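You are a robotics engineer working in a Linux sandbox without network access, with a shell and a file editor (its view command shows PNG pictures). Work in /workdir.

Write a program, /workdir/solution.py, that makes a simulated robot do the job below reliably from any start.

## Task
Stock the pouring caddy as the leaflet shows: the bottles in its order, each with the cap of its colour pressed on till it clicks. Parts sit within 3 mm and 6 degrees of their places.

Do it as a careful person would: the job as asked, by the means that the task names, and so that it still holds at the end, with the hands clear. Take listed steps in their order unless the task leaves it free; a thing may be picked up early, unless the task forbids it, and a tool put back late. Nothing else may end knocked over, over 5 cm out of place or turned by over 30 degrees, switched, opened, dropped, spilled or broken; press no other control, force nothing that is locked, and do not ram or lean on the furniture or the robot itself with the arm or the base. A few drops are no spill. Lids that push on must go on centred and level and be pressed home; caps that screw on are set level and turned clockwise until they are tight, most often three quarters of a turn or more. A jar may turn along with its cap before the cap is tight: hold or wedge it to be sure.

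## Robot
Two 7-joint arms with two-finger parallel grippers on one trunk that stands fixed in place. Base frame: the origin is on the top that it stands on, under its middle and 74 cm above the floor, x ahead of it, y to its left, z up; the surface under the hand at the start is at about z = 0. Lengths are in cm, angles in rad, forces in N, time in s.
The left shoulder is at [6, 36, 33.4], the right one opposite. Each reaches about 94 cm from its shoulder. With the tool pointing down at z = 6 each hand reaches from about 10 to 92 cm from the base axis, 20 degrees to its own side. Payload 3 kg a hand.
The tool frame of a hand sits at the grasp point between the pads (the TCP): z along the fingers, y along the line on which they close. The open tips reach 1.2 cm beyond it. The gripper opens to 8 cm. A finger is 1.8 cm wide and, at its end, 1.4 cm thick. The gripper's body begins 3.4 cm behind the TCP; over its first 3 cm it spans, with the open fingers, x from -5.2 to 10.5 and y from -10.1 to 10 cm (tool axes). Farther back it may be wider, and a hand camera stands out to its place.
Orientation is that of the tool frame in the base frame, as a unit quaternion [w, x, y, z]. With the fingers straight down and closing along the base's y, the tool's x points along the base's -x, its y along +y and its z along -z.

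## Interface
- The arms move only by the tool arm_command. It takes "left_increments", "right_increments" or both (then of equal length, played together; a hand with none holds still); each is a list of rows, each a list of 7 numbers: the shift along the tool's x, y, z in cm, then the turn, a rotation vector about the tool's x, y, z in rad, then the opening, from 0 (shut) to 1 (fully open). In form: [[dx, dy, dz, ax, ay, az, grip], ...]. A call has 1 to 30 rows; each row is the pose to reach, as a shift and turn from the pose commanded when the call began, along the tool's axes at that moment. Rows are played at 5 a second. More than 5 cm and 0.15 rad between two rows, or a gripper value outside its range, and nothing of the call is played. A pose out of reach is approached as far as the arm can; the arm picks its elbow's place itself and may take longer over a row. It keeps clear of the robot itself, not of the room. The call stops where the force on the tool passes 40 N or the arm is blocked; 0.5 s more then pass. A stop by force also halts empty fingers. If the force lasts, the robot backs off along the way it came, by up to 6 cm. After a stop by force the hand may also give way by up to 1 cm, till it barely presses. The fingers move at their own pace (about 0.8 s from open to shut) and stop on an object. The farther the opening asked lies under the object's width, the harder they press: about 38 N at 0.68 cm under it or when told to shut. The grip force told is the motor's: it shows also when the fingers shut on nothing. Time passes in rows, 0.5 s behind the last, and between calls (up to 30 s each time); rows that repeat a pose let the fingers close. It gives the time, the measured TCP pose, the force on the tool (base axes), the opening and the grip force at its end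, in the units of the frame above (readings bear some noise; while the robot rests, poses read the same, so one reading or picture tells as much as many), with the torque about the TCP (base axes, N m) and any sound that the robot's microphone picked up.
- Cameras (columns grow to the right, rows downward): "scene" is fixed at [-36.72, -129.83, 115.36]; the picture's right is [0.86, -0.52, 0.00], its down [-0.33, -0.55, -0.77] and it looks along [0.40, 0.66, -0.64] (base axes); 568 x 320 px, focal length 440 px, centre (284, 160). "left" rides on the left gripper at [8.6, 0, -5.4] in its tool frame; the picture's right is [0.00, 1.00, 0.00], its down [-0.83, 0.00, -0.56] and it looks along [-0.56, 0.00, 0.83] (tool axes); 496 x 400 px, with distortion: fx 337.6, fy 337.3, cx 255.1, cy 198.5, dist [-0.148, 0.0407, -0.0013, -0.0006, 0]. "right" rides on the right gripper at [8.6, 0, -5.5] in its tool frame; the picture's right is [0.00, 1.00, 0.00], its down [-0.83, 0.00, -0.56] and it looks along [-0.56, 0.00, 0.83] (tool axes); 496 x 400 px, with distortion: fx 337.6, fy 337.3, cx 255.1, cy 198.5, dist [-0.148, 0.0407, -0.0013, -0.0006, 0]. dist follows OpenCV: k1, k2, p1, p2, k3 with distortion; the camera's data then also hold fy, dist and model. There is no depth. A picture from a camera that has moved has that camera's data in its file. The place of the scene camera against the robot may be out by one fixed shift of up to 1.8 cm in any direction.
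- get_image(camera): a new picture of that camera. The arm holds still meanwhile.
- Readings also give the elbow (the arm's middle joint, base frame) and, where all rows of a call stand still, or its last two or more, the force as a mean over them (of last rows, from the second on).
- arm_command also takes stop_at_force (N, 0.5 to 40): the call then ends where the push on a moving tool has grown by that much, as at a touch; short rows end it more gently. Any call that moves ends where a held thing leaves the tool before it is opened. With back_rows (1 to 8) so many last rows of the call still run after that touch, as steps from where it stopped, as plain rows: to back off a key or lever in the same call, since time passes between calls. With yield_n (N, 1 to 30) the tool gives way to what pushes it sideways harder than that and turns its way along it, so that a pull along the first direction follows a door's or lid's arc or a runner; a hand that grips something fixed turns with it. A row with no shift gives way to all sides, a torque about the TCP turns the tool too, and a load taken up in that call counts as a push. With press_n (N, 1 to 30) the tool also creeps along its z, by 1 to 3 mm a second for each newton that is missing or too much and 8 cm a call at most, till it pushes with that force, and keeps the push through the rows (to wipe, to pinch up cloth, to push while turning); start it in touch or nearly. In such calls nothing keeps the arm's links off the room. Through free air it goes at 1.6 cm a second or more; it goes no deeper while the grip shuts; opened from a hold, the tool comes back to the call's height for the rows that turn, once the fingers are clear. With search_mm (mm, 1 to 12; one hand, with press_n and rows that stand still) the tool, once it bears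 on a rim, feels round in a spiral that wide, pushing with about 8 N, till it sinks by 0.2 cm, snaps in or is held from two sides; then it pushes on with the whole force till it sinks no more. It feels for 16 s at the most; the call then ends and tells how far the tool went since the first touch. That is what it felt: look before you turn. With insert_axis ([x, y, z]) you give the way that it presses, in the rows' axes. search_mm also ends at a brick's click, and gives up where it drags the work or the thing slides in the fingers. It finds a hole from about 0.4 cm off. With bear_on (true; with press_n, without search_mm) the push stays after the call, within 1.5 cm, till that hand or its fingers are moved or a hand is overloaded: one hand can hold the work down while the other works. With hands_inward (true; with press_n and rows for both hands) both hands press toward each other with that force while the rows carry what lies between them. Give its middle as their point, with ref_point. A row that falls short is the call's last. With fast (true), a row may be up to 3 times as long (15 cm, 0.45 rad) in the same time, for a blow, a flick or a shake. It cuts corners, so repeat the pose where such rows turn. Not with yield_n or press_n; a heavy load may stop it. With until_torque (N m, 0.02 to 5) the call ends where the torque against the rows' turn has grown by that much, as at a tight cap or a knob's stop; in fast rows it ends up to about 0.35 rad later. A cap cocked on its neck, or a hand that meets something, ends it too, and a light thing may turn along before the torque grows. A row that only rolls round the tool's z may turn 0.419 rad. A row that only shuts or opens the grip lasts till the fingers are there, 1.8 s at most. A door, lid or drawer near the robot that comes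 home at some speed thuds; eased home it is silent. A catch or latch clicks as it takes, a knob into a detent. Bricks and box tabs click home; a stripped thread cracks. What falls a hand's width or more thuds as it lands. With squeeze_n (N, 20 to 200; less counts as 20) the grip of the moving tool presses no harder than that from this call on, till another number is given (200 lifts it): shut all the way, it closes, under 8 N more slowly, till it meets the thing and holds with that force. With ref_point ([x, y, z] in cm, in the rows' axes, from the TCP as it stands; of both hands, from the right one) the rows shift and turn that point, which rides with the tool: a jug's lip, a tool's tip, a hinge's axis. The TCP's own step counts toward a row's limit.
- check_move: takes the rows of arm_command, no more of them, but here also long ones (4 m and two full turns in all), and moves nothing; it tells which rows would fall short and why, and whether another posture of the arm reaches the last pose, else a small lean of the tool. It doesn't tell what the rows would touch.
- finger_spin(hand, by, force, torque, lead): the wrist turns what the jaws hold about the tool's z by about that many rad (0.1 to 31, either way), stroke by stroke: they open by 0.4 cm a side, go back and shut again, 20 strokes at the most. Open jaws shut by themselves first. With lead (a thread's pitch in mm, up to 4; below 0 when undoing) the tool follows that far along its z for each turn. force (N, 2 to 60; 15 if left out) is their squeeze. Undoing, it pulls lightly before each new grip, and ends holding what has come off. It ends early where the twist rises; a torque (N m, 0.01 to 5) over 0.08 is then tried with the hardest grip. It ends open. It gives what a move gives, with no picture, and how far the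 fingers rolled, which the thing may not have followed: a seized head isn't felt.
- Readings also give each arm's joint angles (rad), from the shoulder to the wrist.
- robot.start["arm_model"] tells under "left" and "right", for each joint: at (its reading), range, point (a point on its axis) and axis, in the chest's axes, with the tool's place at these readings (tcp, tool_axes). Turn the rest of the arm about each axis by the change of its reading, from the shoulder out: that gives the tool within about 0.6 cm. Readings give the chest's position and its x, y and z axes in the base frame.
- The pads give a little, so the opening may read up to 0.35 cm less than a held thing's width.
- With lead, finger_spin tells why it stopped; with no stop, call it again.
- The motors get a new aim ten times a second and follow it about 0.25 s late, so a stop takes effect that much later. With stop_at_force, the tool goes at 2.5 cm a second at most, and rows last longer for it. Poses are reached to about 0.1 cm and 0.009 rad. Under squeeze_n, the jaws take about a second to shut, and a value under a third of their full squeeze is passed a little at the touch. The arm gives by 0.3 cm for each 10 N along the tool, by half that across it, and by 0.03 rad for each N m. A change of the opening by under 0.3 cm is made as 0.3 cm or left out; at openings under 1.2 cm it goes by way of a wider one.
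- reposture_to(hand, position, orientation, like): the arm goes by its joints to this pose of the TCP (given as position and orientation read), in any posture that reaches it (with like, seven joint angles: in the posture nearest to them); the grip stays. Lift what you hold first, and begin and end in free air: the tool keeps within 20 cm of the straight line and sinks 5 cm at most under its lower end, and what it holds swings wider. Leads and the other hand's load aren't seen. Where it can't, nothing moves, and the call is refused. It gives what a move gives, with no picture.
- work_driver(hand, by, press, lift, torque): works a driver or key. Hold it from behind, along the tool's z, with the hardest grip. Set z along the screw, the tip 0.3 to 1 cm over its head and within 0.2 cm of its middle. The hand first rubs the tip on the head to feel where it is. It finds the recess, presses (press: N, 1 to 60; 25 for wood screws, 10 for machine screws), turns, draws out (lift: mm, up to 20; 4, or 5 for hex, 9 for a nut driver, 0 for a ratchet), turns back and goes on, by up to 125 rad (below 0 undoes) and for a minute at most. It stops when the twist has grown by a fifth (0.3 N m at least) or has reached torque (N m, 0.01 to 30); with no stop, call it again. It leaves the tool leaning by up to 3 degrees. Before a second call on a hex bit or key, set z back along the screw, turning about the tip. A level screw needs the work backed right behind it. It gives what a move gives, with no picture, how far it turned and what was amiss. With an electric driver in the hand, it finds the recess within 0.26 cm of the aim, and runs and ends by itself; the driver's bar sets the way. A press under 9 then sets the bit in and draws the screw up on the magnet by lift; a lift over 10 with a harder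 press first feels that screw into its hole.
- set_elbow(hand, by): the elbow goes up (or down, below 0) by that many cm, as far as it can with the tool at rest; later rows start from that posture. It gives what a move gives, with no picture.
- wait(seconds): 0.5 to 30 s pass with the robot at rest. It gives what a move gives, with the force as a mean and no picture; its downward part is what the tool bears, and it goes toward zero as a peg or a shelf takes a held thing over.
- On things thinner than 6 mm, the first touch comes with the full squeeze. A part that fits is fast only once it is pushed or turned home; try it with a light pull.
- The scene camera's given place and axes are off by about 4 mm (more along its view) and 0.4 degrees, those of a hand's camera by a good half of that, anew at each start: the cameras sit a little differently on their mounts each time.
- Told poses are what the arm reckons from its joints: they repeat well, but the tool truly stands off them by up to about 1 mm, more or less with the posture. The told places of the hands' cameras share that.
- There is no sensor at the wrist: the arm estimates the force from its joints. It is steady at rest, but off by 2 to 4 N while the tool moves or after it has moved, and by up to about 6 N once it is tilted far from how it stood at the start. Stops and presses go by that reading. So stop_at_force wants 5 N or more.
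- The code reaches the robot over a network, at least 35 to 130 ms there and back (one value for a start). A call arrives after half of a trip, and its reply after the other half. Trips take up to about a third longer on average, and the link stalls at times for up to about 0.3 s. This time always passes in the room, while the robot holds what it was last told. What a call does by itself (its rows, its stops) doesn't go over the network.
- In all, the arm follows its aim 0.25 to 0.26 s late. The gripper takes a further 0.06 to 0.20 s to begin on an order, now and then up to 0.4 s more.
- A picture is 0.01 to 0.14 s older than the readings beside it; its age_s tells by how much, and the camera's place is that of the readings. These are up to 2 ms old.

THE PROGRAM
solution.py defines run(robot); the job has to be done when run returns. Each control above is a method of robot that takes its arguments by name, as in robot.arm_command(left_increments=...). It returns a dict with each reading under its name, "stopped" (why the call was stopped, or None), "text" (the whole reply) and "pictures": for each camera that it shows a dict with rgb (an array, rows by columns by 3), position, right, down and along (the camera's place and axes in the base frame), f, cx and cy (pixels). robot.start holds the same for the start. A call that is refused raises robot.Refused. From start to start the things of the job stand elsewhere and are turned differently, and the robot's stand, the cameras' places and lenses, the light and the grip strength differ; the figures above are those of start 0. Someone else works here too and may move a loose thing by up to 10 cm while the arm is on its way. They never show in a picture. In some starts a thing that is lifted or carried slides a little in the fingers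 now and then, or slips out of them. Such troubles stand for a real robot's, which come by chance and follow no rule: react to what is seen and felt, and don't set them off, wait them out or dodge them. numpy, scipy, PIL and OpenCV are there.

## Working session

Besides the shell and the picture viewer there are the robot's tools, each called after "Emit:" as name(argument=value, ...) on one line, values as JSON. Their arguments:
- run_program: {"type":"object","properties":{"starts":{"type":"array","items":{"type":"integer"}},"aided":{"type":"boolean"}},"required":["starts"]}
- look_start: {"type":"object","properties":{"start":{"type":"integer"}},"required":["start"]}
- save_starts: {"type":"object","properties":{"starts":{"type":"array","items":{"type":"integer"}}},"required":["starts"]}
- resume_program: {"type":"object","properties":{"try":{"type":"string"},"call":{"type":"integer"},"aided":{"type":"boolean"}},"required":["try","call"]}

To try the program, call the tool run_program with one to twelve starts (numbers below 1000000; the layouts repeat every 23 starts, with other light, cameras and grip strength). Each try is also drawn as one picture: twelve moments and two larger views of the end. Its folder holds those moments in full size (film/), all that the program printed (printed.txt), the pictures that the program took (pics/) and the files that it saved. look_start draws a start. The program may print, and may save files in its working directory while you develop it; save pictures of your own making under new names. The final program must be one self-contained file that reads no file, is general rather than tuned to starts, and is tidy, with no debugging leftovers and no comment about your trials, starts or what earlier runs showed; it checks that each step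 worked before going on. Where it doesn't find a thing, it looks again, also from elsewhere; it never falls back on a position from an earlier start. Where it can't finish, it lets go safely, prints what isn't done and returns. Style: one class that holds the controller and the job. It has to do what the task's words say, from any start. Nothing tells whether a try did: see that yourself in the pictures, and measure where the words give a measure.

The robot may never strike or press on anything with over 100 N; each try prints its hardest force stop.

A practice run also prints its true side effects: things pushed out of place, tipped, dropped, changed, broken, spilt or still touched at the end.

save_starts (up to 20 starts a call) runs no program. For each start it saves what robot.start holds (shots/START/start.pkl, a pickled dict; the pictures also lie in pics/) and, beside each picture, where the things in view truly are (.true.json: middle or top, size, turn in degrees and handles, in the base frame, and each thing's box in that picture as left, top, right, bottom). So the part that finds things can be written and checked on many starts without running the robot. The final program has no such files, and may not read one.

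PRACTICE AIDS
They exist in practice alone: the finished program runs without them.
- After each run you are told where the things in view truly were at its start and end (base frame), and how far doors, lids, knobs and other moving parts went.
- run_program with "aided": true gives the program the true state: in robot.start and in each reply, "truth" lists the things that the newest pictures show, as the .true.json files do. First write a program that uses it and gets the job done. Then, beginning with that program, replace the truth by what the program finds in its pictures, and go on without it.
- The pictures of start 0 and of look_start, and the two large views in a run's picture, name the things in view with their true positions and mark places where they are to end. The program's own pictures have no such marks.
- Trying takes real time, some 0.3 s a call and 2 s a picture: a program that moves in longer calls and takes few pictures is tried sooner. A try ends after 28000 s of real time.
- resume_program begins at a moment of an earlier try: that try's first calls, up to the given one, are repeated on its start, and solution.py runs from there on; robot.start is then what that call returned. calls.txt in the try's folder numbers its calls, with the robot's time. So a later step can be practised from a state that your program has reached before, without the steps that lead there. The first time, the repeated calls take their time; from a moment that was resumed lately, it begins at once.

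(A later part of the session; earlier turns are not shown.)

```bash
cd /workdir; cat src/30_kit.py
```

```text
# ----------------------------------------------------------------------------------- the kit

# A convex piece of a thing's outline. Its colour gates the search for its edges ("own" is the
# thing's colour); light is +1 or -1 if it is known to be lighter or darker than what is around it.
Part = namedtuple("Part", "points colour light", defaults=("own", 0))
# A way to hold a thing: the tool's pose in the thing's frame and the width between the pads.
# In a loose grip the thing may twist, so that is good only for taking it to a handier place.
Grip = namedtuple("Grip", "pose width cost loose", defaults=(False,))
# A hollow thing has the same outline in so many poses turned about its y. Its mouth tells them apart:
# the points inside are darker than those on the rim by more than shade.
Mouth = namedtuple("Mouth", "twins rim inside shade", defaults=(0.15,))
ROUND = 24
UPRIGHT, ON_SIDE, ON_FACE, ON_HEAD = np.eye(4), turn("y", -np.pi / 2), turn("x", np.pi / 2), turn("y", np.pi)
ACROSS = turn("z", np.pi / 2)


def lathe(*profile, at=(0, 0)):
    return np.array([(at[0] + r * np.cos(a), at[1] + r * np.sin(a), z) for r, z in profile for a in around(32)])


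def block(width, depth, *heights, at=(0, 0)):
    return np.array([(at[0] + i * width / 2, at[1] + j * depth / 2, z) for i in (-1, 1) for j in (-1, 1) for z in heights])


def border(width, depth, height):
    """Points round a rectangle."""
    ring = lathe((1, 0))
    return ring / np.abs(ring).max(1, keepdims=True) * (width / 2, depth / 2, 0) + height * UP


def blade(*profile):
    """A 3 mm plate in the xz plane, from half widths and heights."""
    return np.array([(i * half, j * 0.15, z) for half, z in profile for i in (-1, 1) for j in (-1, 1)])


def grips(width, *ways, cost=0.0, frame=UPRIGHT):
    """Grips that close along y, from (tilt in degrees toward x, TCP x, TCP z), each with the camera on either side."""
    return [Grip(frame @ shift(x, 0, z) @ turn("y", np.radians(tilt)) @ DOWN @ turn("z", side), width, cost + min(abs(tilt) / 15, 3))
            for tilt, x, z in ways for side in (0, np.pi)]


def all_round(width, *spots, frame=UPRIGHT):
    """Grips on each of the spots (x, z), tilted from above to below."""
    return grips(width, *((tilt, x, z) for tilt in range(0, 181, 15) for x, z in spots), cost=2, frame=frame)


def edge_grips(width, *heights):
    """Grips across a plate at those heights, so shallow that the fingertips' lowest corners stay clear of what it lies on."""
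    ways = [(tilt, 1.2 * np.sin(a) + 0.9 * abs(np.cos(a)) - 0.09, z + 1.2 * np.cos(a) - 0.9 * np.sin(a) * np.sign(90 - tilt))
            for tilt in (10, 25, 40, 45, 52, 60, 90, 120, 135) for a in [np.radians(tilt)] for z in heights]
    return grips(width, *ways, cost=2, frame=ACROSS)


def opening_for(grip):
    return max(grip.width + 0.9, 1.3)


def is_over_table(tools, grip):
    """In which of the tool poses the hand points downward and is clear of the table."""
    spheres = hand_spheres(opening_for(grip))
    return (tools[:, 2, 2] < -0.4) & ((carry(tools, spheres[:, :3])[..., 2] - spheres[:, 3]).min(1) > 0.05)


def with_load(spheres, thing, grip):
    own = thing.shape.spheres
    return np.vstack([spheres, np.c_[carry(inverse(grip.pose), own[:, :3]), own[:, 3]]])


@dataclass(frozen=True, eq=False)
class Shape:
    """A kind of thing, in a frame that stands on the middle of its foot as it does in the caddy."""
    name: str
    parts: list
    solids: list
    spins: int = 2       # Turns about z under which it looks the same.
    grips: list = ()
    lies: list = (UPRIGHT,)  # How it can rest on a table, the usual way first.
    entry: float = 2.1   # Height over its seat at which it starts to slide in.
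    drop: float = 0.5    # Height over its seat at which it may be let go.
    sure: float = 0.15   # Score from which a sighting of it counts.
    spares: list = ()    # More grips, for when it has fallen over or is hemmed in.
    squeeze: int = 200
    lever: float = 9.0   # Gripped farther than this to the side of its middle, it pivots by its weight.
    corner: tuple = ()   # For sharp edges: x and y of the corner that goes in first, negated for a socket,
    cant: float = 0.7    # and how much lower than the far side that corner is held.
    mouth: Mouth = None

    @cached_property
    def points(self):
        return np.vstack([part.points for part in self.parts])

    @cached_property
    def middle(self):
        return (self.points.min(0) + self.points.max(0)) / 2

    @cached_property
    def radius(self):
        return norm(self.points - self.middle).max()

    @cached_property
    def clearing(self):
        """How far a hand goes straight up from it, or with it, before it may go sideways."""
        return max(self.entry, 1.8) + 0.8

    @cached_property
    def probes(self):
        """Points spread through its first part."""
        points = self.parts[0].points
        return points[np.random.default_rng(0).integers(len(points), size=(60, 3))].mean(1)

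    @cached_property
    def skin(self):
        """Its outermost points and some between them."""
        rng = np.random.default_rng(0)
        pairs, shares = self.points[rng.integers(len(self.points), size=(2, 120))], rng.uniform(size=(120, 1))
        return np.vstack([self.points[::1 + len(self.points) // 80], shares * pairs[0] + (1 - shares) * pairs[1]])

    @cached_property
    def turns(self):
        return turn("z", around(self.spins))

    @cached_property
    def spare_grips(self):
        """The spares in which the open hand is clear of the thing."""
        hands = [hand_spheres(opening_for(grip)) for grip in self.spares]
        return [grip for grip, hand in zip(self.spares, hands) if Solids(self.solids).room(carry(grip.pose[None], hand[:, :3]), hand[:, 3]) > 0.2]

    @cached_property
    def ways_in(self):
        """For each corner that can lead: that corner, and the poses over the rim that edge it in.

        They are: canted above the opening, the corner dipped into it, the corner pressed against
        the opening's sides, upright, and centred.
        """
        ways, dip = [], 0.65 * self.cant
        for spin, side in itertools.product(self.turns[::max(self.spins // 12, 1)], (1, -1)):
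            half = np.array([side * self.corner[0], self.corner[1], 0])
            corner, slope, outward = carry(spin, [half * np.sign(self.corner[0]), np.divide(
                self.cant / 2 * np.sign(self.corner[0]), half, out=np.zeros(3), where=half != 0), np.sign(half)])
            canted = shift(*corner) @ motion(np.r_[0, 0, 0, np.cross(UP, slope)]) @ shift(*-corner)
            steps = shifts([out * outward - depth * UP for out, depth in ((-0.3, -0.3), (-0.3, dip), (0.2, dip), (0.2, dip + 0.25), (0, dip + 0.45))])
            ways.append((corner, steps @ ([canted] * 3 + [UPRIGHT] * 2)))
        return ways

    @cached_property
    def rests(self):
        """Its poses on a table, with its middle over the origin."""
        centred = [pose @ shift(*-self.middle) for pose in self.lies]
        return [shift(z=-carry(pose, self.points)[:, 2].min()) @ pose for pose in centred]

    def best_rest(self, grip):
        """The index of the first rest in which a hand with that grip is clear of the table."""
        return next((index for index, rest in enumerate(self.rests) if is_over_table(rest @ self.turns @ grip.pose, grip).any()), len(self.rests))

    @cached_property
    def spheres(self):
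        half = self.points.max(0) - self.middle
        radius = half.min() if half.min() > 0.5 else 0.6
        spots = [np.linspace(radius - size, size - radius, int(np.ceil(size / radius - 0.1))) if size > 1.1 * radius else [0] for size in half]
        return np.array([(*self.middle + spot, 1.15 * radius + 0.1) for spot in itertools.product(*spots)])


ORDER = ("green", "red", "yellow", "purple", "orange", "blue")
DECK, FLOOR, RACK_TOP = 3.2, 1.1, 2.5
SURFACES = np.array([0, RACK_TOP, DECK])
PITCH = 5.4
WELLS = [(PITCH * (index - 2.5), 4.2) for index in range(6)]
POCKET, CUP_HOLE, STRAINER_HOLE, POST = (-11.8, -3.4), (-3.6, -3.4), (3.2, -3.4), (10.0, -3.4)
SLOTS = [(15.5, -1.6), (15.5, -5.2)]
RIBS = (-1.3, 1.3)
RACK_SLOTS = [shift(u, 0, 0.5) @ turn("z", np.pi / 2) for u in (-7.5, -2.5, 2.5, 7.5)]

CADDY = Shape(
    "caddy",
    [Part(block(35.6, 15, 0, DECK), light=-1), Part(block(35.6, 15, DECK), None), Part(block(3.18, 3.18, 4.2, at=POST), None, 1),
     Part(block(7.94, 5.14, DECK, at=POCKET), None), *(Part(block(1.87, 0.42, DECK, at=at), None, -1) for at in SLOTS),
     *(Part(lathe((r, DECK), at=at), None) for at, r in [(CUP_HOLE, 1.96), (STRAINER_HOLE, 1.25)] + [(at, 1.85) for at in WELLS])],
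    [box((x0, y0, 0), (x1, y1, top)) for x0, x1, y0, y1, top in (
        (-7.83, 17.8, -7.5, 7.5, DECK), (-17.8, -7, -0.83, 7.5, DECK), (-17.8, -7, -7.5, -5.97, DECK), (-17.8, -15.77, -7.5, 0, DECK),
        (-17.8, -7, -7.5, 0, FLOOR), (8.4, 11.6, -5, -1.8, 4.2))], spins=1, sure=0.3)
LEAFLET = Shape("leaflet", [Part(block(15, 42, 0, at=(7.5, 0)))], [box((0, -21.5, 0), (13, 21.5, 30.5), turn("y", np.pi / 6))])
RACK = Shape("rack", [Part(block(19, 6, RACK_TOP), None), Part(block(19, 6, 0, RACK_TOP), None, -1)],
             [box((-9.5, -3, 0), (9.5, 3, RACK_TOP))], spins=1)
BOTTLE = Shape(
    "bottle",
    [Part(lathe((1.7, 0), (1.8, 0.15), (1.8, 6.0), (1.65, 6.5), (1.2, 7.0))),
     Part(lathe((1.13, 7.0), (1.13, 8.0)), "white"), Part(lathe((0.48, 8.0), (0.2, 9.8)), "white")],
    [drum(1.8, 0, 6.4), drum(1.4, 6.4, 7), drum(1.13, 7, 8), drum(0.4, 8, 9.8)], ROUND,
    grips(2.26, (0, 0, 8.25), (20, 0.2, 8.45), (35, 0.4, 8.5)) + grips(3.6, (45, 0.3, 5.5), cost=1), [UPRIGHT, ON_SIDE], sure=0.11,
    spares=grips(2.26, (50, 0.4, 8.4), (63, 0.4, 8.3), cost=2) + all_round(3.6, (0.3, 1.5), (0.3, 3.5), (0.3, 5.5)), squeeze=20, lever=3.0)
CAP = Shape(
    "cap", [Part(lathe((0.85, 0), (0.85, 2.15), (0.65, 2.4))), Part(lathe((0.85, 0), (0.85, 2.15)), None)], [drum(0.85, 0, 2.4)], ROUND,
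    grips(1.7, (0, 0, 1.9), (45, 0.75, 1.55), (90, 0.5, 1.2), (122, 0.72, 0.2), (180, 0, 0.5)),
    [ON_SIDE, UPRIGHT, ON_HEAD], entry=1.8, drop=0, sure=0.29, mouth=Mouth(2, lathe((0.65, 0)), lathe((0.2, 0))))
SPLIT_CUP = Shape(
    "split cup", [Part(block(5, 7.8, 0, 5), None), Part(block(5, 7.8, 5), None, 1)],
    [box((-2.5, -3.9, 0), (2.5, 3.9, 0.3))] + [box(low, high, turn("z", side)) for side in (0, np.pi) for low, high in (
        ((2.2, -3.9, 0), (2.5, 3.9, 5)), ((-2.5, 3.6, 0), (2.5, 3.9, 5)))],
    grips=grips(0.3, (0, 0, 4.7), *((side * tilt, side * x, 4.9) for tilt, x in ((20, 0.4), (40, 0.8)) for side in (-1, 1)), frame=shift(y=3.75)),
    lies=[UPRIGHT, ON_SIDE, ON_FACE, ON_HEAD], sure=0.3, corner=(2.5, 3.9), mouth=Mouth(4, border(4.7, 7.5, 5), border(3.4, 6.2, 5)),
    spares=all_round(5, (0, 0.5), (0, 4.5), (2.9, 0.6), (2.9, 4.4), frame=ACROSS))
DIVIDER = Shape(
    "divider", [Part(blade((2.15, 0), (2.15, 4.9), (1.1, 6.6)))], [box((-2.15, -0.15, 0), (2.15, 0.15, 5.7)), box((-1.4, -0.15, 5.7), (1.4, 0.15, 6.6))],
    grips=grips(0.3, (0, 0, 6.3)) + grips(0.3, (12, 2.2, 5.4), (18, 2.1, 5.6), (25, 2.0, 5.8), (35, 1.7, 6.1), cost=0.5),
    lies=[ON_FACE], entry=4.7, drop=3.5, corner=(2.15, 0), spares=edge_grips(4.3, 4.3))
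STIRRER = Shape(
    "stirrer", [Part(block(1.8, 0.3, 0, 11.5), None)], [box((-0.9, -0.15, 0), (0.9, 0.15, 11.5))],
    grips=grips(0.3, *((tilt, 0, 10.6) for tilt in (0, 20, 40, 60))) + grips(1.8, (0, 0, 10.6), (20, 0, 10.6), (40, 0, 10.6), cost=2, frame=ACROSS),
    lies=[ON_FACE], sure=0.3, corner=(0.9, 0), cant=0.6, spares=edge_grips(1.8, 10.5, 6.5, 1.0))
CANVAS = Shape(
    "canvas", [Part(block(5, 5, 0, 1.8), light=-1)], [box((-2.5, -2.5, 0), (2.5, 2.5, 1.8))], 4,
    grips(5, (0, 0, 1.45), (0, 1.2, 1.7), (20, 0, 1.7), (20, 1.2, 1.7), (35, 0.8, 1.7), (50, 0.8, 1.7)), [UPRIGHT, ON_SIDE, ON_HEAD],
    entry=1.0, drop=0, sure=0.25, corner=(-1.65, -1.65), cant=0.45, mouth=Mouth(2, border(4.1, 4.1, 0), border(1.6, 1.6, 0)),
    spares=all_round(5, (0, 0.3), (2.1, 0.3), (2.1, 1.5)), squeeze=30)
STRAINER = Shape(
    "strainer", [Part(lathe((2.4, 4.4), (2.4, 5.3))), Part(lathe((1.1, 0), (1.2, 0.2), (1.2, 2.4)))],
    [drum(1.2, 0, 2.6), drum(1.8, 2.6, 4.0), drum(2.4, 4.0, 5.3)], ROUND, grips(4.8, (0, 0, 5.1), (20, 0, 5.2), (35, 0, 5.2), (50, 0, 5.2)),
    [UPRIGHT, turn("y", -1.29), turn("y", -2.0), ON_HEAD],  # Let go in the third way, it tips over into the second.
    spares=all_round(4.8, (0.2, 4.85)) + all_round(2.4, (0.2, 0.6)), squeeze=20)
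MEASURING_CUP = Shape(
    "measuring cup", [Part(lathe((1.9, 0), (1.9, 4.8)))], [drum(1.9, 0, 4.8)], ROUND,
    grips(3.8, (0, 0, 4.4), (20, 0, 4.4), (35, 0, 4.4), (50, 0, 4.4)), [UPRIGHT, ON_SIDE, ON_HEAD],
    sure=0.2, corner=(1.9, 0), mouth=Mouth(2, lathe((1.76, 4.8)), lathe((1.2, 4.8)), 0.03),
    spares=all_round(3.8, (0.3, 0.4), (0.3, 2.4), (0.3, 4.4)), squeeze=20)
PLATES = (DIVIDER, STIRRER)
PAD_PROFILE = [(0.947, -0.589)] + [(0.377 + 0.57 * np.cos(a), 0.566 + 0.57 * np.sin(a)) for a in np.linspace(0, np.pi / 2, 5)]
PADS = Shape("open pads", [Part(np.array([(i * x, side * y, z) for x, z in PAD_PROFILE for i in (-1, 1) for y in (4.04, 4.91)]), None, -1)
                           for side in (-1, 1)], [])


@dataclass(eq=False)
class Thing:
    shape: Shape
    colour: str
    pose: np.ndarray = None   # None while it is lost or in a hand.
    host: "Thing" = None      # What it belongs in or on,
    seat: np.ndarray = None   # and where, in that thing's frame.
    base: "Thing" = None      # What it is in or on now.

    def __str__(self):
        return f"{self.colour} {self.shape.name}"

    @property
    def middle(self):
        return carry(self.pose, [self.shape.middle])[0]

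    @property
    def probes(self):
        return carry(self.pose, self.shape.probes)

    @property
    def solids(self):
        return [solid._replace(pose=self.pose @ solid.pose) for solid in self.shape.solids]

    @property
    def is_level(self):
        """Tells if it is taken to lie in one of its rests."""
        return np.isclose(np.array(self.shape.lies)[:, 2, 2], self.pose[2, 2], 0, 1e-6).any()

    @property
    def goal(self):
        return self.host.pose @ self.seat


def stock_list(caddy):
    """The things that go into the caddy, in the order of the leaflet's steps."""
    def thing(shape, colour, host, at, height, angle=0.0):
        return Thing(shape, colour, None, host, shift(*at, height) @ turn("z", angle))

    bottles = [thing(BOTTLE, colour, caddy, well, FLOOR) for colour, well in zip(ORDER, WELLS)]
    cup = thing(SPLIT_CUP, "white", caddy, POCKET, FLOOR, np.pi / 2)
    return [*bottles, *(thing(CAP, bottle.colour, bottle, (0, 0), 8.0) for bottle in bottles),
            cup, *(thing(DIVIDER, "teal", cup, (0, rib), 0.3) for rib in RIBS),
            thing(CANVAS, "black", caddy, POST, DECK), thing(STRAINER, "pink", caddy, STRAINER_HOLE, FLOOR),
            thing(MEASURING_CUP, "sky", caddy, CUP_HOLE, FLOOR), *(thing(STIRRER, "birch", caddy, slot, FLOOR) for slot in SLOTS)]
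```

```bash
cd /workdir; cat src/40_vision.py
```

```text
# ------------------------------------------------------------------------------------ vision

# A tone is (log red/green, log blue/green, log brightness), taken against the table's own tone.
WOOD = np.array([0.17, -0.29, 5.1])
# Glossy things mirror the table, so each colour lies on a ray from it: the ray's end, where on it
# the colour sets in, and its range of brightness.
COLOURS = {
    "green": ((-0.43, -0.20), 0.35, (-2, 2)), "red": ((0.78, 0.18), 0.30, (-2, 2)),
    "yellow": ((-0.03, -0.75), 0.35, (-0.9, 2)), "purple": ((0.08, 0.82), 0.45, (-2, 2)),
    "orange": ((0.12, -0.30), 0.45, (-0.9, 2)), "blue": ((-0.52, 0.58), 0.55, (-2, 2)),
    "pink": ((0.36, 0.52), 0.45, (-2, 2)), "sky": ((-0.38, 0.43), 0.68, (-2, 2)),
    "teal": ((-0.64, 0.21), 0.40, (-2, 2)), "white": ((-0.15, 0.24), 0.55, (-0.6, 2)),
    "black": ((-0.14, 0.30), 0.55, (-3, -0.5)), "brown": ((0.02, 0.17), 0.40, (-3, -0.2))}
MUTED = ("white", "black", "brown")
# Woods lie in a patch round a tone instead.
WOODS = {"wood": ((0, 0), 0.12, -0.9), "birch": ((0.04, -0.02), 0.16, -1.2)}
CELL = 0.4  # Side of a cell in maps of the table.
CLEAR_AHEAD, CLEAR_ASIDE = 49, 102  # Where nothing has been seen, furniture is assumed from this far on.
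TRUST = 0.35  # What edges count without the colour, for a thing that is expected there.
Fit = namedtuple("Fit", "score pose")


def tones_of(rgb):
    logs = np.log(rgb + 10)
    return np.stack([logs[..., 0] - logs[..., 1], logs[..., 2] - logs[..., 1], logs.mean(-1)], axis=-1)


def ramp(values, middle, width):
    return np.clip((values - middle) / width + 0.5, 0, 1)


def likeness(tones, colour):
    """How much tones are like a colour, from 0 to 1."""
    if colour in WOODS:
        middle, width, darkest = WOODS[colour]
        return ramp(-norm(tones[..., :2] - middle), -width, 0.06) * ramp(tones[..., 2], darkest, 0.3)
    end, onset, (darkest, lightest) = COLOURS[colour]
    length = np.hypot(*end)
    along = (tones[..., 0] * end[0] + tones[..., 1] * end[1]) / length
    aside = (tones[..., 0] * end[1] - tones[..., 1] * end[0]) / length
    like = ramp(along / length, onset, 0.25) * ramp(0.06 + 0.17 * along - np.abs(aside), 0, 0.08)
    if colour in MUTED:
        like *= ramp(-along, -length - 0.14, 0.08)
    return like * ramp(tones[..., 2], darkest, 0.2) * ramp(-tones[..., 2], -lightest, 0.2)


def sample(image, pixels):
    flat = pixels.reshape(-1, 2).astype(np.float32)
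    rows = np.resize(flat, (len(flat) // 512 + 1, 512, 2))
    values = cv2.remap(image, rows, None, cv2.INTER_LINEAR, borderMode=cv2.BORDER_REPLICATE)
    return values.reshape(-1, *image.shape[2:])[:len(flat)].reshape(pixels.shape[:-1] + image.shape[2:])


@dataclass(eq=False)
class Picture:
    """A hand camera's picture, with the tool's pose and the parts of the robot that may hide things."""
    data: dict
    hand: str
    tool: np.ndarray
    mount: np.ndarray
    robot: list
    wood: np.ndarray = field(default_factory=WOOD.copy)

    @property
    def eye(self):
        return (self.tool @ self.mount)[:3, 3]

    @cached_property
    def rgb(self):
        return cv2.GaussianBlur(np.asarray(self.data["rgb"], np.float32), (0, 0), 0.6)

    def project(self, points):
        x, y, depth = carry(inverse(self.tool @ self.mount), points).T
        x, y = (np.clip(value / np.maximum(depth, 1e-3), -3, 3) for value in (x, y))
        k1, k2, p1, p2, k3 = self.data["dist"]
        r2 = x * x + y * y
        gain = 1 + r2 * (k1 + r2 * (k2 + r2 * k3)) + 2 * (p1 * y + p2 * x)
        return np.c_[(x * gain + p2 * r2) * self.data["f"] + self.data["cx"], (y * gain + p1 * r2) * self.data["fy"] + self.data["cy"]]

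    def shows(self, points, solids=(), alike=()):
        """Which points are in the frame, not hidden by the robot or by the solids, and not in front of those alike in colour."""
        pixels = self.project(points)
        shown = ((pixels > 3) & (pixels < np.array(np.shape(self.data["rgb"])[1::-1]) - 4)).all(1)
        for hiders, grow, beyond in ((self.robot, 0.15, 0), (solids, -0.07, 0), (alike, 0.1, 1)):
            if len(hiders) and shown.any():
                shown[shown] = ~Solids(hiders).hide(self.eye, points[shown] + beyond * (points[shown] - self.eye), grow)
        return shown

    def tones(self, points):
        return tones_of(sample(self.rgb, self.project(points))) - self.wood

    def balance(self, solids):
        """Measures the table's tone in this picture's light."""
        points = table_grid((0, self.eye[1] - 40), (46, self.eye[1] + 40), 1.0).reshape(-1, 3)
        tones = self.tones(points[self.shows(points, solids)]) + self.wood
        for width in (0.16, 0.12, 0.08):
            near = tones[norm(tones[:, :2] - self.wood[:2]) < width]
            if len(near) > 60:
                self.wood = np.median(near[near[:, 2] > np.percentile(near[:, 2], 80) - 0.35], axis=0)


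def disc(size):
    return cv2.getStructuringElement(cv2.MORPH_ELLIPSE, (size, size))


def table_grid(low, high, cell=CELL):
    return np.stack(np.meshgrid(np.arange(low[0], high[0], cell), np.arange(low[1], high[1], cell), 0.0, indexing="ij"), -1)[:, :, 0]


def outline(picture, thing, solids):
    """Where the thing's edges should be seen: points, their outward normals in the picture, their parts."""
    eye = carry(inverse(thing.pose), [picture.eye])[0]
    pieces = []
    for index, part in enumerate(thing.shape.parts):
        ahead = unit(np.clip(eye, part.points.min(0), part.points.max(0)) - eye)
        right = unit(np.cross(ahead, (0.31, 0.53, 0.79)))
        rays = (part.points - eye) @ np.c_[right, np.cross(ahead, right), ahead]
        hull = cv2.convexHull(np.float32(1000 * rays[:, :2] / rays[:, 2:]), returnPoints=False).ravel()
        corners = part.points[np.r_[hull, hull[0]]]
        sides = np.diff(corners, axis=0)
        run = np.r_[0, np.cumsum(norm(np.cross(sides, unit(corners[:-1] + sides / 2 - eye))))]
        step = max(3 * norm(part.points.mean(0) - eye) / picture.data["f"], run[-1] / 130)
        places = np.interp(np.arange(step / 2, run[-1], step), run, np.arange(len(run)))
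        side = places.astype(int)
        pieces.append((corners[side] + sides[side] * (places - side)[:, None], unit(sides[side]), np.full(len(side), index)))
    points, tangents, parts = (np.concatenate(column) for column in zip(*pieces))
    points, tangents = carry(thing.pose, points), tangents @ thing.pose[:3, :3].T
    shown = picture.shows(points, list(solids) + thing.solids)
    points, tangents = points[shown], tangents[shown]
    along = unit(picture.project(points + 0.01 * tangents) - picture.project(points))
    return points, np.c_[along[:, 1], -along[:, 0]], parts[shown]


def edge_profiles(picture, thing, points, normals, parts, span):
    """Along each normal, pixel by pixel: how much the picture has the wanted edge, and its exact offset."""
    offsets = np.arange(-span - 5, span + 6)
    pixels = picture.project(points)[:, None] + offsets[:, None] * normals[:, None]
    sideways = np.c_[-normals[:, 1], normals[:, 0]][:, None]
    rgb = sum(sample(picture.rgb, pixels + step * sideways) for step in (-1.3, 0, 1.3)) / 3
    change = np.gradient(rgb, axis=1)
    slope = norm(change)
    before, here, after = slope[:, 4:-6], slope[:, 5:-5], slope[:, 6:-4]
    strength = here / (rgb[:, 5:-5].mean(-1) + 40)
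    scores = strength ** 2 / (strength ** 2 + 0.04 ** 2) * (0.8 + 0.2 * np.tanh(strength / 0.2)) * (here >= before) * (here > after)
    for index, part in enumerate(thing.shape.parts):
        own = parts == index
        if part.light:
            scores[own] *= np.where(change[own, 5:-5].sum(-1) * part.light < 0, 1, 0.2)
        if part.colour:
            like = likeness(tones_of(rgb[own]) - picture.wood, thing.colour if part.colour == "own" else part.colour)
            inside, outside = np.maximum(like[:, 1:-9], like[:, 3:-7]), like[:, 8:-2]
            scores[own] *= (0.3 + 0.7 * inside) * (1 - 0.7 * outside)
    return scores, offsets[5:-5] + 0.5 * (before - after) / np.minimum(before - 2 * here + after, -1e-6)


def fit(thing, pictures, solids, spread, axes=np.eye(4)):
    """The pose in which the thing's edges match the pictures best, and how well, from 0 to 1.

    spread tells how far the present pose may be off: shifts along and turns about the axes,
    which pass through the thing's middle unless they are given with an origin of their own.
    """
    pivot = axes if axes[:3, 3].any() else shift(*thing.middle) @ axes
    spread, start, moved = np.array(spread, float), thing.pose, np.zeros(6)
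    for first in (True, False, False):
        thing = replace(thing, pose=pivot @ motion(moved * spread) @ inverse(pivot) @ start)
        nudges = [pivot @ motion(step) @ inverse(pivot) for step in 1e-3 * np.diag(spread)]
        seen = [(picture, *outline(picture, thing, solids)) for picture in pictures if picture.shows(thing.probes).any()]
        seen = [view for view in seen if len(view[1]) > 10]
        if not seen:
            return Fit(0.0, start)
        jacobian = np.vstack([np.transpose([((picture.project(carry(nudge, points)) - picture.project(points)) * normals).sum(1) * 1e3
                                            for nudge in nudges]) for picture, points, normals, _ in seen])
        span = int(np.clip(2.5 * norm(jacobian).max(), 5, 40)) if first else 5
        scores, offsets = (np.vstack(column) for column in zip(*(edge_profiles(view[0], thing, *view[1:], span) for view in seen)))
        rows, step = np.arange(len(scores)), np.zeros(6)
        if first:
            guesses = np.random.default_rng(0).normal(size=(1200, 6)) * np.linspace(0, 1.5, 1200)[:, None] * (spread > 0)
            blurred = ndimage.grey_dilation(scores, structure=-0.9 / (1 + span / 4) * np.abs(np.arange(-span // 3, span // 3 + 1))[None])
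            columns = np.clip(np.rint(guesses @ jacobian.T).astype(int) + span, 0, 2 * span)
            step = guesses[np.argmax(blurred[rows, columns].mean(1) - 0.004 * norm(guesses) ** 2)]
        for width in (2.5, 2.0, 1.5, 1.2, 1.0):
            pull = scores * np.exp(-0.5 * ((offsets - (jacobian @ step)[:, None]) / width) ** 2)
            weights, targets = pull.max(1), offsets[rows, pull.argmax(1)]
            weighted = jacobian.T * weights / 1.5 ** 2
            step = np.linalg.solve(weighted @ jacobian + np.eye(6), weighted @ targets - moved)
        moved = moved + step
    return Fit(weights.sum() / (len(weights) + 5), pivot @ motion(moved * spread) @ inverse(pivot) @ start)


def sight(thing, pictures, solids, spread, axes=np.eye(4), trust=0.0):
    """Like fit, with a score that also counts how well the thing's colour fills its outline, or else only by the share trust."""
    found = fit(thing, pictures, solids, spread, axes)
    probes = carry(found.pose, thing.shape.probes)
    fill = np.concatenate([likeness(picture.tones(probes), thing.colour)[picture.shows(probes, solids)] for picture in pictures])
    return found._replace(score=found.score * (trust + (1 - trust) * fill.sum() / (len(fill) + 1)))


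def best_of(sightings):
    return max(sightings, key=lambda sighting: sighting.score, default=Fit(0.0, None))


def clearest(expected, *others):
    """The expected sighting, unless another is clearly better."""
    best = best_of(others)
    return best if best.score > 1.25 * expected.score + 0.02 else expected


def sliding(thing, reach):
    """The spread of a thing that may have slid and turned on a level surface."""
    is_round = thing.shape.spins == ROUND and abs(thing.pose[2, 2]) > 0.9
    return reach, reach, 0, 0, 0, 0 if is_round else reach / (0.4 + 0.6 * thing.shape.radius)


def tumbling(thing, reach):
    """The spread of a thing that may have moved in any way, and its axes."""
    roll = 0 if thing.shape.spins == ROUND else reach / (0.4 + 0.6 * norm(thing.shape.points[:, :2]).max())
    swing = reach / (0.4 + 0.6 * thing.shape.radius)
    return (reach, reach, reach * (0.6 + 0.25 * thing.shape.radius), swing, swing, roll), thing.pose @ shift(*thing.shape.middle)


@lru_cache(40)
def colour_mask(picture, colour):
    """How like the colour each pixel is; birch, which has the table's tone, must also stand out as a light strip."""
    tones = np.float32(tones_of(picture.rgb) - picture.wood)
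    mask = likeness(tones, colour)
    if colour == "birch":
        mask *= ramp(cv2.morphologyEx(cv2.medianBlur(tones[..., 2], 5), cv2.MORPH_TOPHAT, disc(25)), 0.10, 0.14)
    return np.float32(mask)


def colour_map(pictures, colour, grid, height, solids, alike=(), views=1):
    """How like the colour the pictures show the grid's points, raised to a height: less in too few views, nan in none."""
    points = grid + height * UP
    coarse = points[::2, ::2].reshape(-1, 3)
    total, seen = np.zeros((2, *grid.shape[:2]), np.float32)
    for picture in pictures:
        shown = picture.shows(coarse, solids, alike).reshape(points[::2, ::2].shape[:2])
        shown = shown.repeat(2, 0).repeat(2, 1)[:grid.shape[0], :grid.shape[1]]
        if shown.any():
            total[shown] += sample(colour_mask(picture, colour), picture.project(points[shown]))
            seen += shown
    return total / np.where(seen, np.maximum(seen, views), np.nan)


def best_footprints(votes, grid, corners, angles, count):
    """The poses on the grid in which a footprint has most votes inside it and fewest around it."""
    size = int(norm(corners[:, :2]).max() / CELL) + 4
    scores = []
    for angle in angles:
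        cells = carry(turn("z", angle), corners)[:, 1::-1] / CELL + size
        inside = cv2.fillConvexPoly(np.zeros((2 * size + 1,) * 2, np.float32), cv2.convexHull(np.int32(cells * 16)), 1, shift=4)
        ring = cv2.dilate(inside, np.ones((7, 7))) - cv2.dilate(inside, np.ones((3, 3)))
        scores.append(cv2.filter2D(np.nan_to_num(votes), -1, inside / inside.sum() - ring / ring.sum(), borderType=cv2.BORDER_CONSTANT))
    best, angle = np.max(scores, axis=0), np.take(angles, np.argmax(scores, axis=0))
    peaks = np.argwhere((best == ndimage.maximum_filter(best, 9)) & (best > max(0.08, 0.4 * best.max())))
    return [shift(*grid[i, j]) @ turn("z", angle[i, j]) for i, j in sorted(peaks.tolist(), key=lambda peak: -best[tuple(peak)])[:count]]


def likely_poses(thing, rest, pictures, grid, solids, alike, count):
    """The poses of that rest in which the pictures have the thing's colour."""
    corners = carry(rest, thing.shape.points)
    votes = colour_map(pictures, thing.colour, grid, corners[:, 2].min() + min(np.ptp(corners[:, 2]) / 2, 4), solids, alike)
    steps = 1 if thing.shape.spins == ROUND and abs(rest[2, 2]) > 0.9 else int(6 + thing.shape.radius)
    flips = around(1 if thing.shape.spins > 1 and rest[2, 2] > 0.9 or thing.shape is CAP else 2)
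    return [pose @ turn("z", flip) @ rest for pose in best_footprints(votes, grid, corners, around(steps) / 2, count) for flip in flips]


def misfit(shape, poses, solids):
    """For each pose how far a thing of that shape floats or is sunk; the solids have holes, so sinking into them counts less."""
    points = carry(poses, shape.skin)
    over_table, over_solids = points[..., 2].min(1), Solids(solids).room(points, np.zeros(1))
    return np.max([np.minimum(over_table, over_solids), -over_table, -0.3 * over_solids], axis=0)


def tumbled_poses(thing, pictures, grid, solids, alike):
    """Poses of any kind in which the pictures have the thing's colour: random tries, of which the best of each place breed."""
    shape, rng = thing.shape, np.random.default_rng(0)
    heights = np.arange(0.15, 13, CELL)
    cloud = np.nan_to_num(np.dstack([colour_map(pictures, thing.colour, grid, height, solids, alike, 2.5) for height in heights]))
    origin = grid[0, 0] + heights[0] * UP
    seeds = origin + CELL * np.argwhere(cloud >= 0.6 * ndimage.uniform_filter(cloud, (3, 3, 1)).max())
    body = np.vstack([part.points for part in shape.parts if part.colour != "white"])
    centre, half = (body.max(0) + body.min(0)) / 2, np.ptp(body, axis=0) / 2
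    rim = body[rng.permutation(len(body))[:40]] - centre
    inner, outer = np.vstack([rim * (1 - 0.25 / half.clip(0.3)), shape.probes[:30] - centre]), rim * (1 + 0.6 / half)

    def colour_at(points):
        return ndimage.map_coordinates(cloud, ((carry(poses, points) - origin) / CELL).T, order=1, mode="nearest").mean(0)

    poses = motion(np.c_[seeds[rng.integers(len(seeds), size=12000)], Rotation.random(12000, rng).as_rotvec()])
    for step in (1.0, 0.7, 0.5, 0.3, 0.2, 0):
        costs = 0.5 * colour_at(outer) - colour_at(inner)
        poses, costs = poses[np.argsort(costs)[:2000]], np.sort(costs)[:2000]
        poses = poses[np.argsort(costs + 0.1 * misfit(shape, poses @ shift(*-centre), solids))]
        places = np.c_[poses[:, :3, 3] / (2 + shape.radius), 1.2 * poses[:, :3, 2] * np.sign(poses[:, :1, 2])]
        poses = poses[np.sort(np.unique(np.rint(places), axis=0, return_index=True)[1])[:100]]
        if step:
            nudges = rng.normal(size=(40, 6)) * np.linspace(0, step, 40)[:, None] * np.repeat((1, 1.5 / shape.radius), 3)
            poses = (poses @ motion(nudges)[:, None]).reshape(-1, 4, 4)
    return [pose @ flip @ shift(*-centre) for pose in poses[:14] for flip in (UPRIGHT, ON_HEAD)]


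def laid_down(shape, pose):
    """The nearest pose in which a thing of that shape rests on a level surface."""
    turns = turn("z", around(720)) if shape.spins == ROUND else shape.turns
    ups = (np.array(shape.lies)[:, None] @ turns)[..., 2, :3].reshape(-1, 3) @ pose[:3, :3].T
    best, middle = np.argmax(ups[:, 2]), carry(pose, [shape.middle])[0]
    righting = motion(np.r_[middle, unit(np.cross(ups[best], UP)) * np.arccos(min(ups[best, 2], 1))]) @ shift(*-middle)
    pose = righting @ pose @ inverse(turns[best % len(turns)])
    return shift(z=min(SURFACES - carry(pose, shape.points)[:, 2].min(), key=abs)) @ pose


def apart(shape, pose, other):
    """How far a thing's outline in one pose is from that in the other."""
    return norm(carry(pose, shape.points)[:, None] - carry(other, shape.points)).min(1).max()


def sight_fallen(thing, pictures, grid, solids, alike, doubted):
    """The best sighting of a thing that may lie anywhere on the grid in any way; the doubted poses count less."""
    shape, rng = thing.shape, np.random.default_rng(0)

    def judge(pose, reach, is_level=False):
        guess = replace(thing, pose=pose)
        score, pose = fit(guess, pictures, solids, *((sliding(guess, reach),) if is_level else tumbling(guess, reach)))
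        probes = carry(pose, shape.probes)
        shown = np.array([picture.shows(probes, solids, alike) for picture in pictures])
        fill = np.sum(shown * [sample(colour_mask(picture, thing.colour), picture.project(probes)) for picture in pictures])
        score *= fill / max(shown.sum(), 1.8 * len(probes)) * shown.mean(1).max()
        score *= 0.7 ** sum(apart(shape, pose, other) < 1 for other in doubted)
        return Fit(score / (1 + (misfit(shape, pose[None], solids)[0] / 0.8) ** 2), pose)

    pool = [judge(pose, 0.4) for pose in tumbled_poses(thing, pictures, grid, solids, alike)]
    pool += [judge(pose, 0.6, True) for rest in shape.rests for level in SURFACES
             for pose in likely_poses(thing, shift(z=level) @ rest, pictures, grid, solids, alike, 2)]
    for reach in (0.6, 0.5, 0.4, 0.3, 0.15):
        leaders = []
        for _, pose in sorted(pool, key=lambda sighting: -sighting.score):
            if len(leaders) < 12 * reach and all(apart(shape, pose, leader) > 1.2 for leader in leaders):
                leaders.append(pose)
        for pose in leaders:
            spread, axes = tumbling(replace(thing, pose=pose), reach)
            nudges = motion(rng.normal(size=(5, 6)) * spread * np.linspace(0, 2, 5)[:, None])
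            pool += [judge(laid_down(shape, pose), reach, True)] + [judge(nudged, reach) for nudged in axes @ nudges @ inverse(axes) @ pose]
    score, pose = best_of(pool)
    level = best_of(judge(laid_down(shape, pose), reach, True) for reach in (0.15, 0.4))
    return Fit(score, level.pose if level.score > np.interp(apart(shape, pose, level.pose), (0.5, 2), (0.6, 1)) * score else pose)


def openness(picture, thing, solids):
    """Above 0 if the picture has a mouth where the thing's should be, below if it has a closed face; 0 if it does not show that side."""
    _, rim, inside, shade = thing.shape.mouth
    points = carry(thing.pose, np.vstack([rim, inside]))
    if unit(picture.eye - points.mean(0)) @ unit(points.mean(0) - thing.middle) < 0.35 or picture.shows(points, solids).mean() < 0.9:
        return 0.0
    brightness = picture.tones(points)[:, 2]
    return np.percentile(brightness[:len(rim)], 30) - np.median(brightness[len(rim):]) - shade


def sides(right, left):
    """Solids for what may stand beside the stretch of table that has been seen."""
    return [box((CLEAR_AHEAD, left, 0), (200, 200, 200)), box((-100, max(left + 15, CLEAR_ASIDE), 0), (200, 200, 200)),
            box((CLEAR_AHEAD, -200, 0), (200, right, 200)), box((-100, -200, 0), (200, min(right - 15, -CLEAR_ASIDE), 200))]


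def chart_table(pictures, grid, solids):
    """From where the table's wood shows: its free cells, and solids for the walls and for strange things."""
    wood = colour_map(pictures, "wood", grid, 0, [solid._replace(pad=1.5) for solid in solids])
    speck = disc(9)
    low, high = np.percentile(grid[ndimage.binary_opening(wood > 0.5, speck)], (0.05, 99.95), axis=0)
    table = ((grid >= low) & (grid <= high)).all(-1)
    labels, count = ndimage.label(ndimage.binary_opening(table & (wood < 0.5), speck))
    room = [box((high[0], -200, 0), (200, 200, 200)), *sides(low[1], high[1])]
    for label in range(1, count + 1):
        middle, size, degrees = cv2.minAreaRect(np.float32(grid[labels == label][:, :2]))
        if (labels == label).sum() * CELL ** 2 > 15:
            room.append(Solid(shift(*middle, 3) @ turn("z", np.radians(degrees)), np.array([*size, 6]) / 2, False, 0.7))
    return table & np.isfinite(wood) & (labels == 0), room
```

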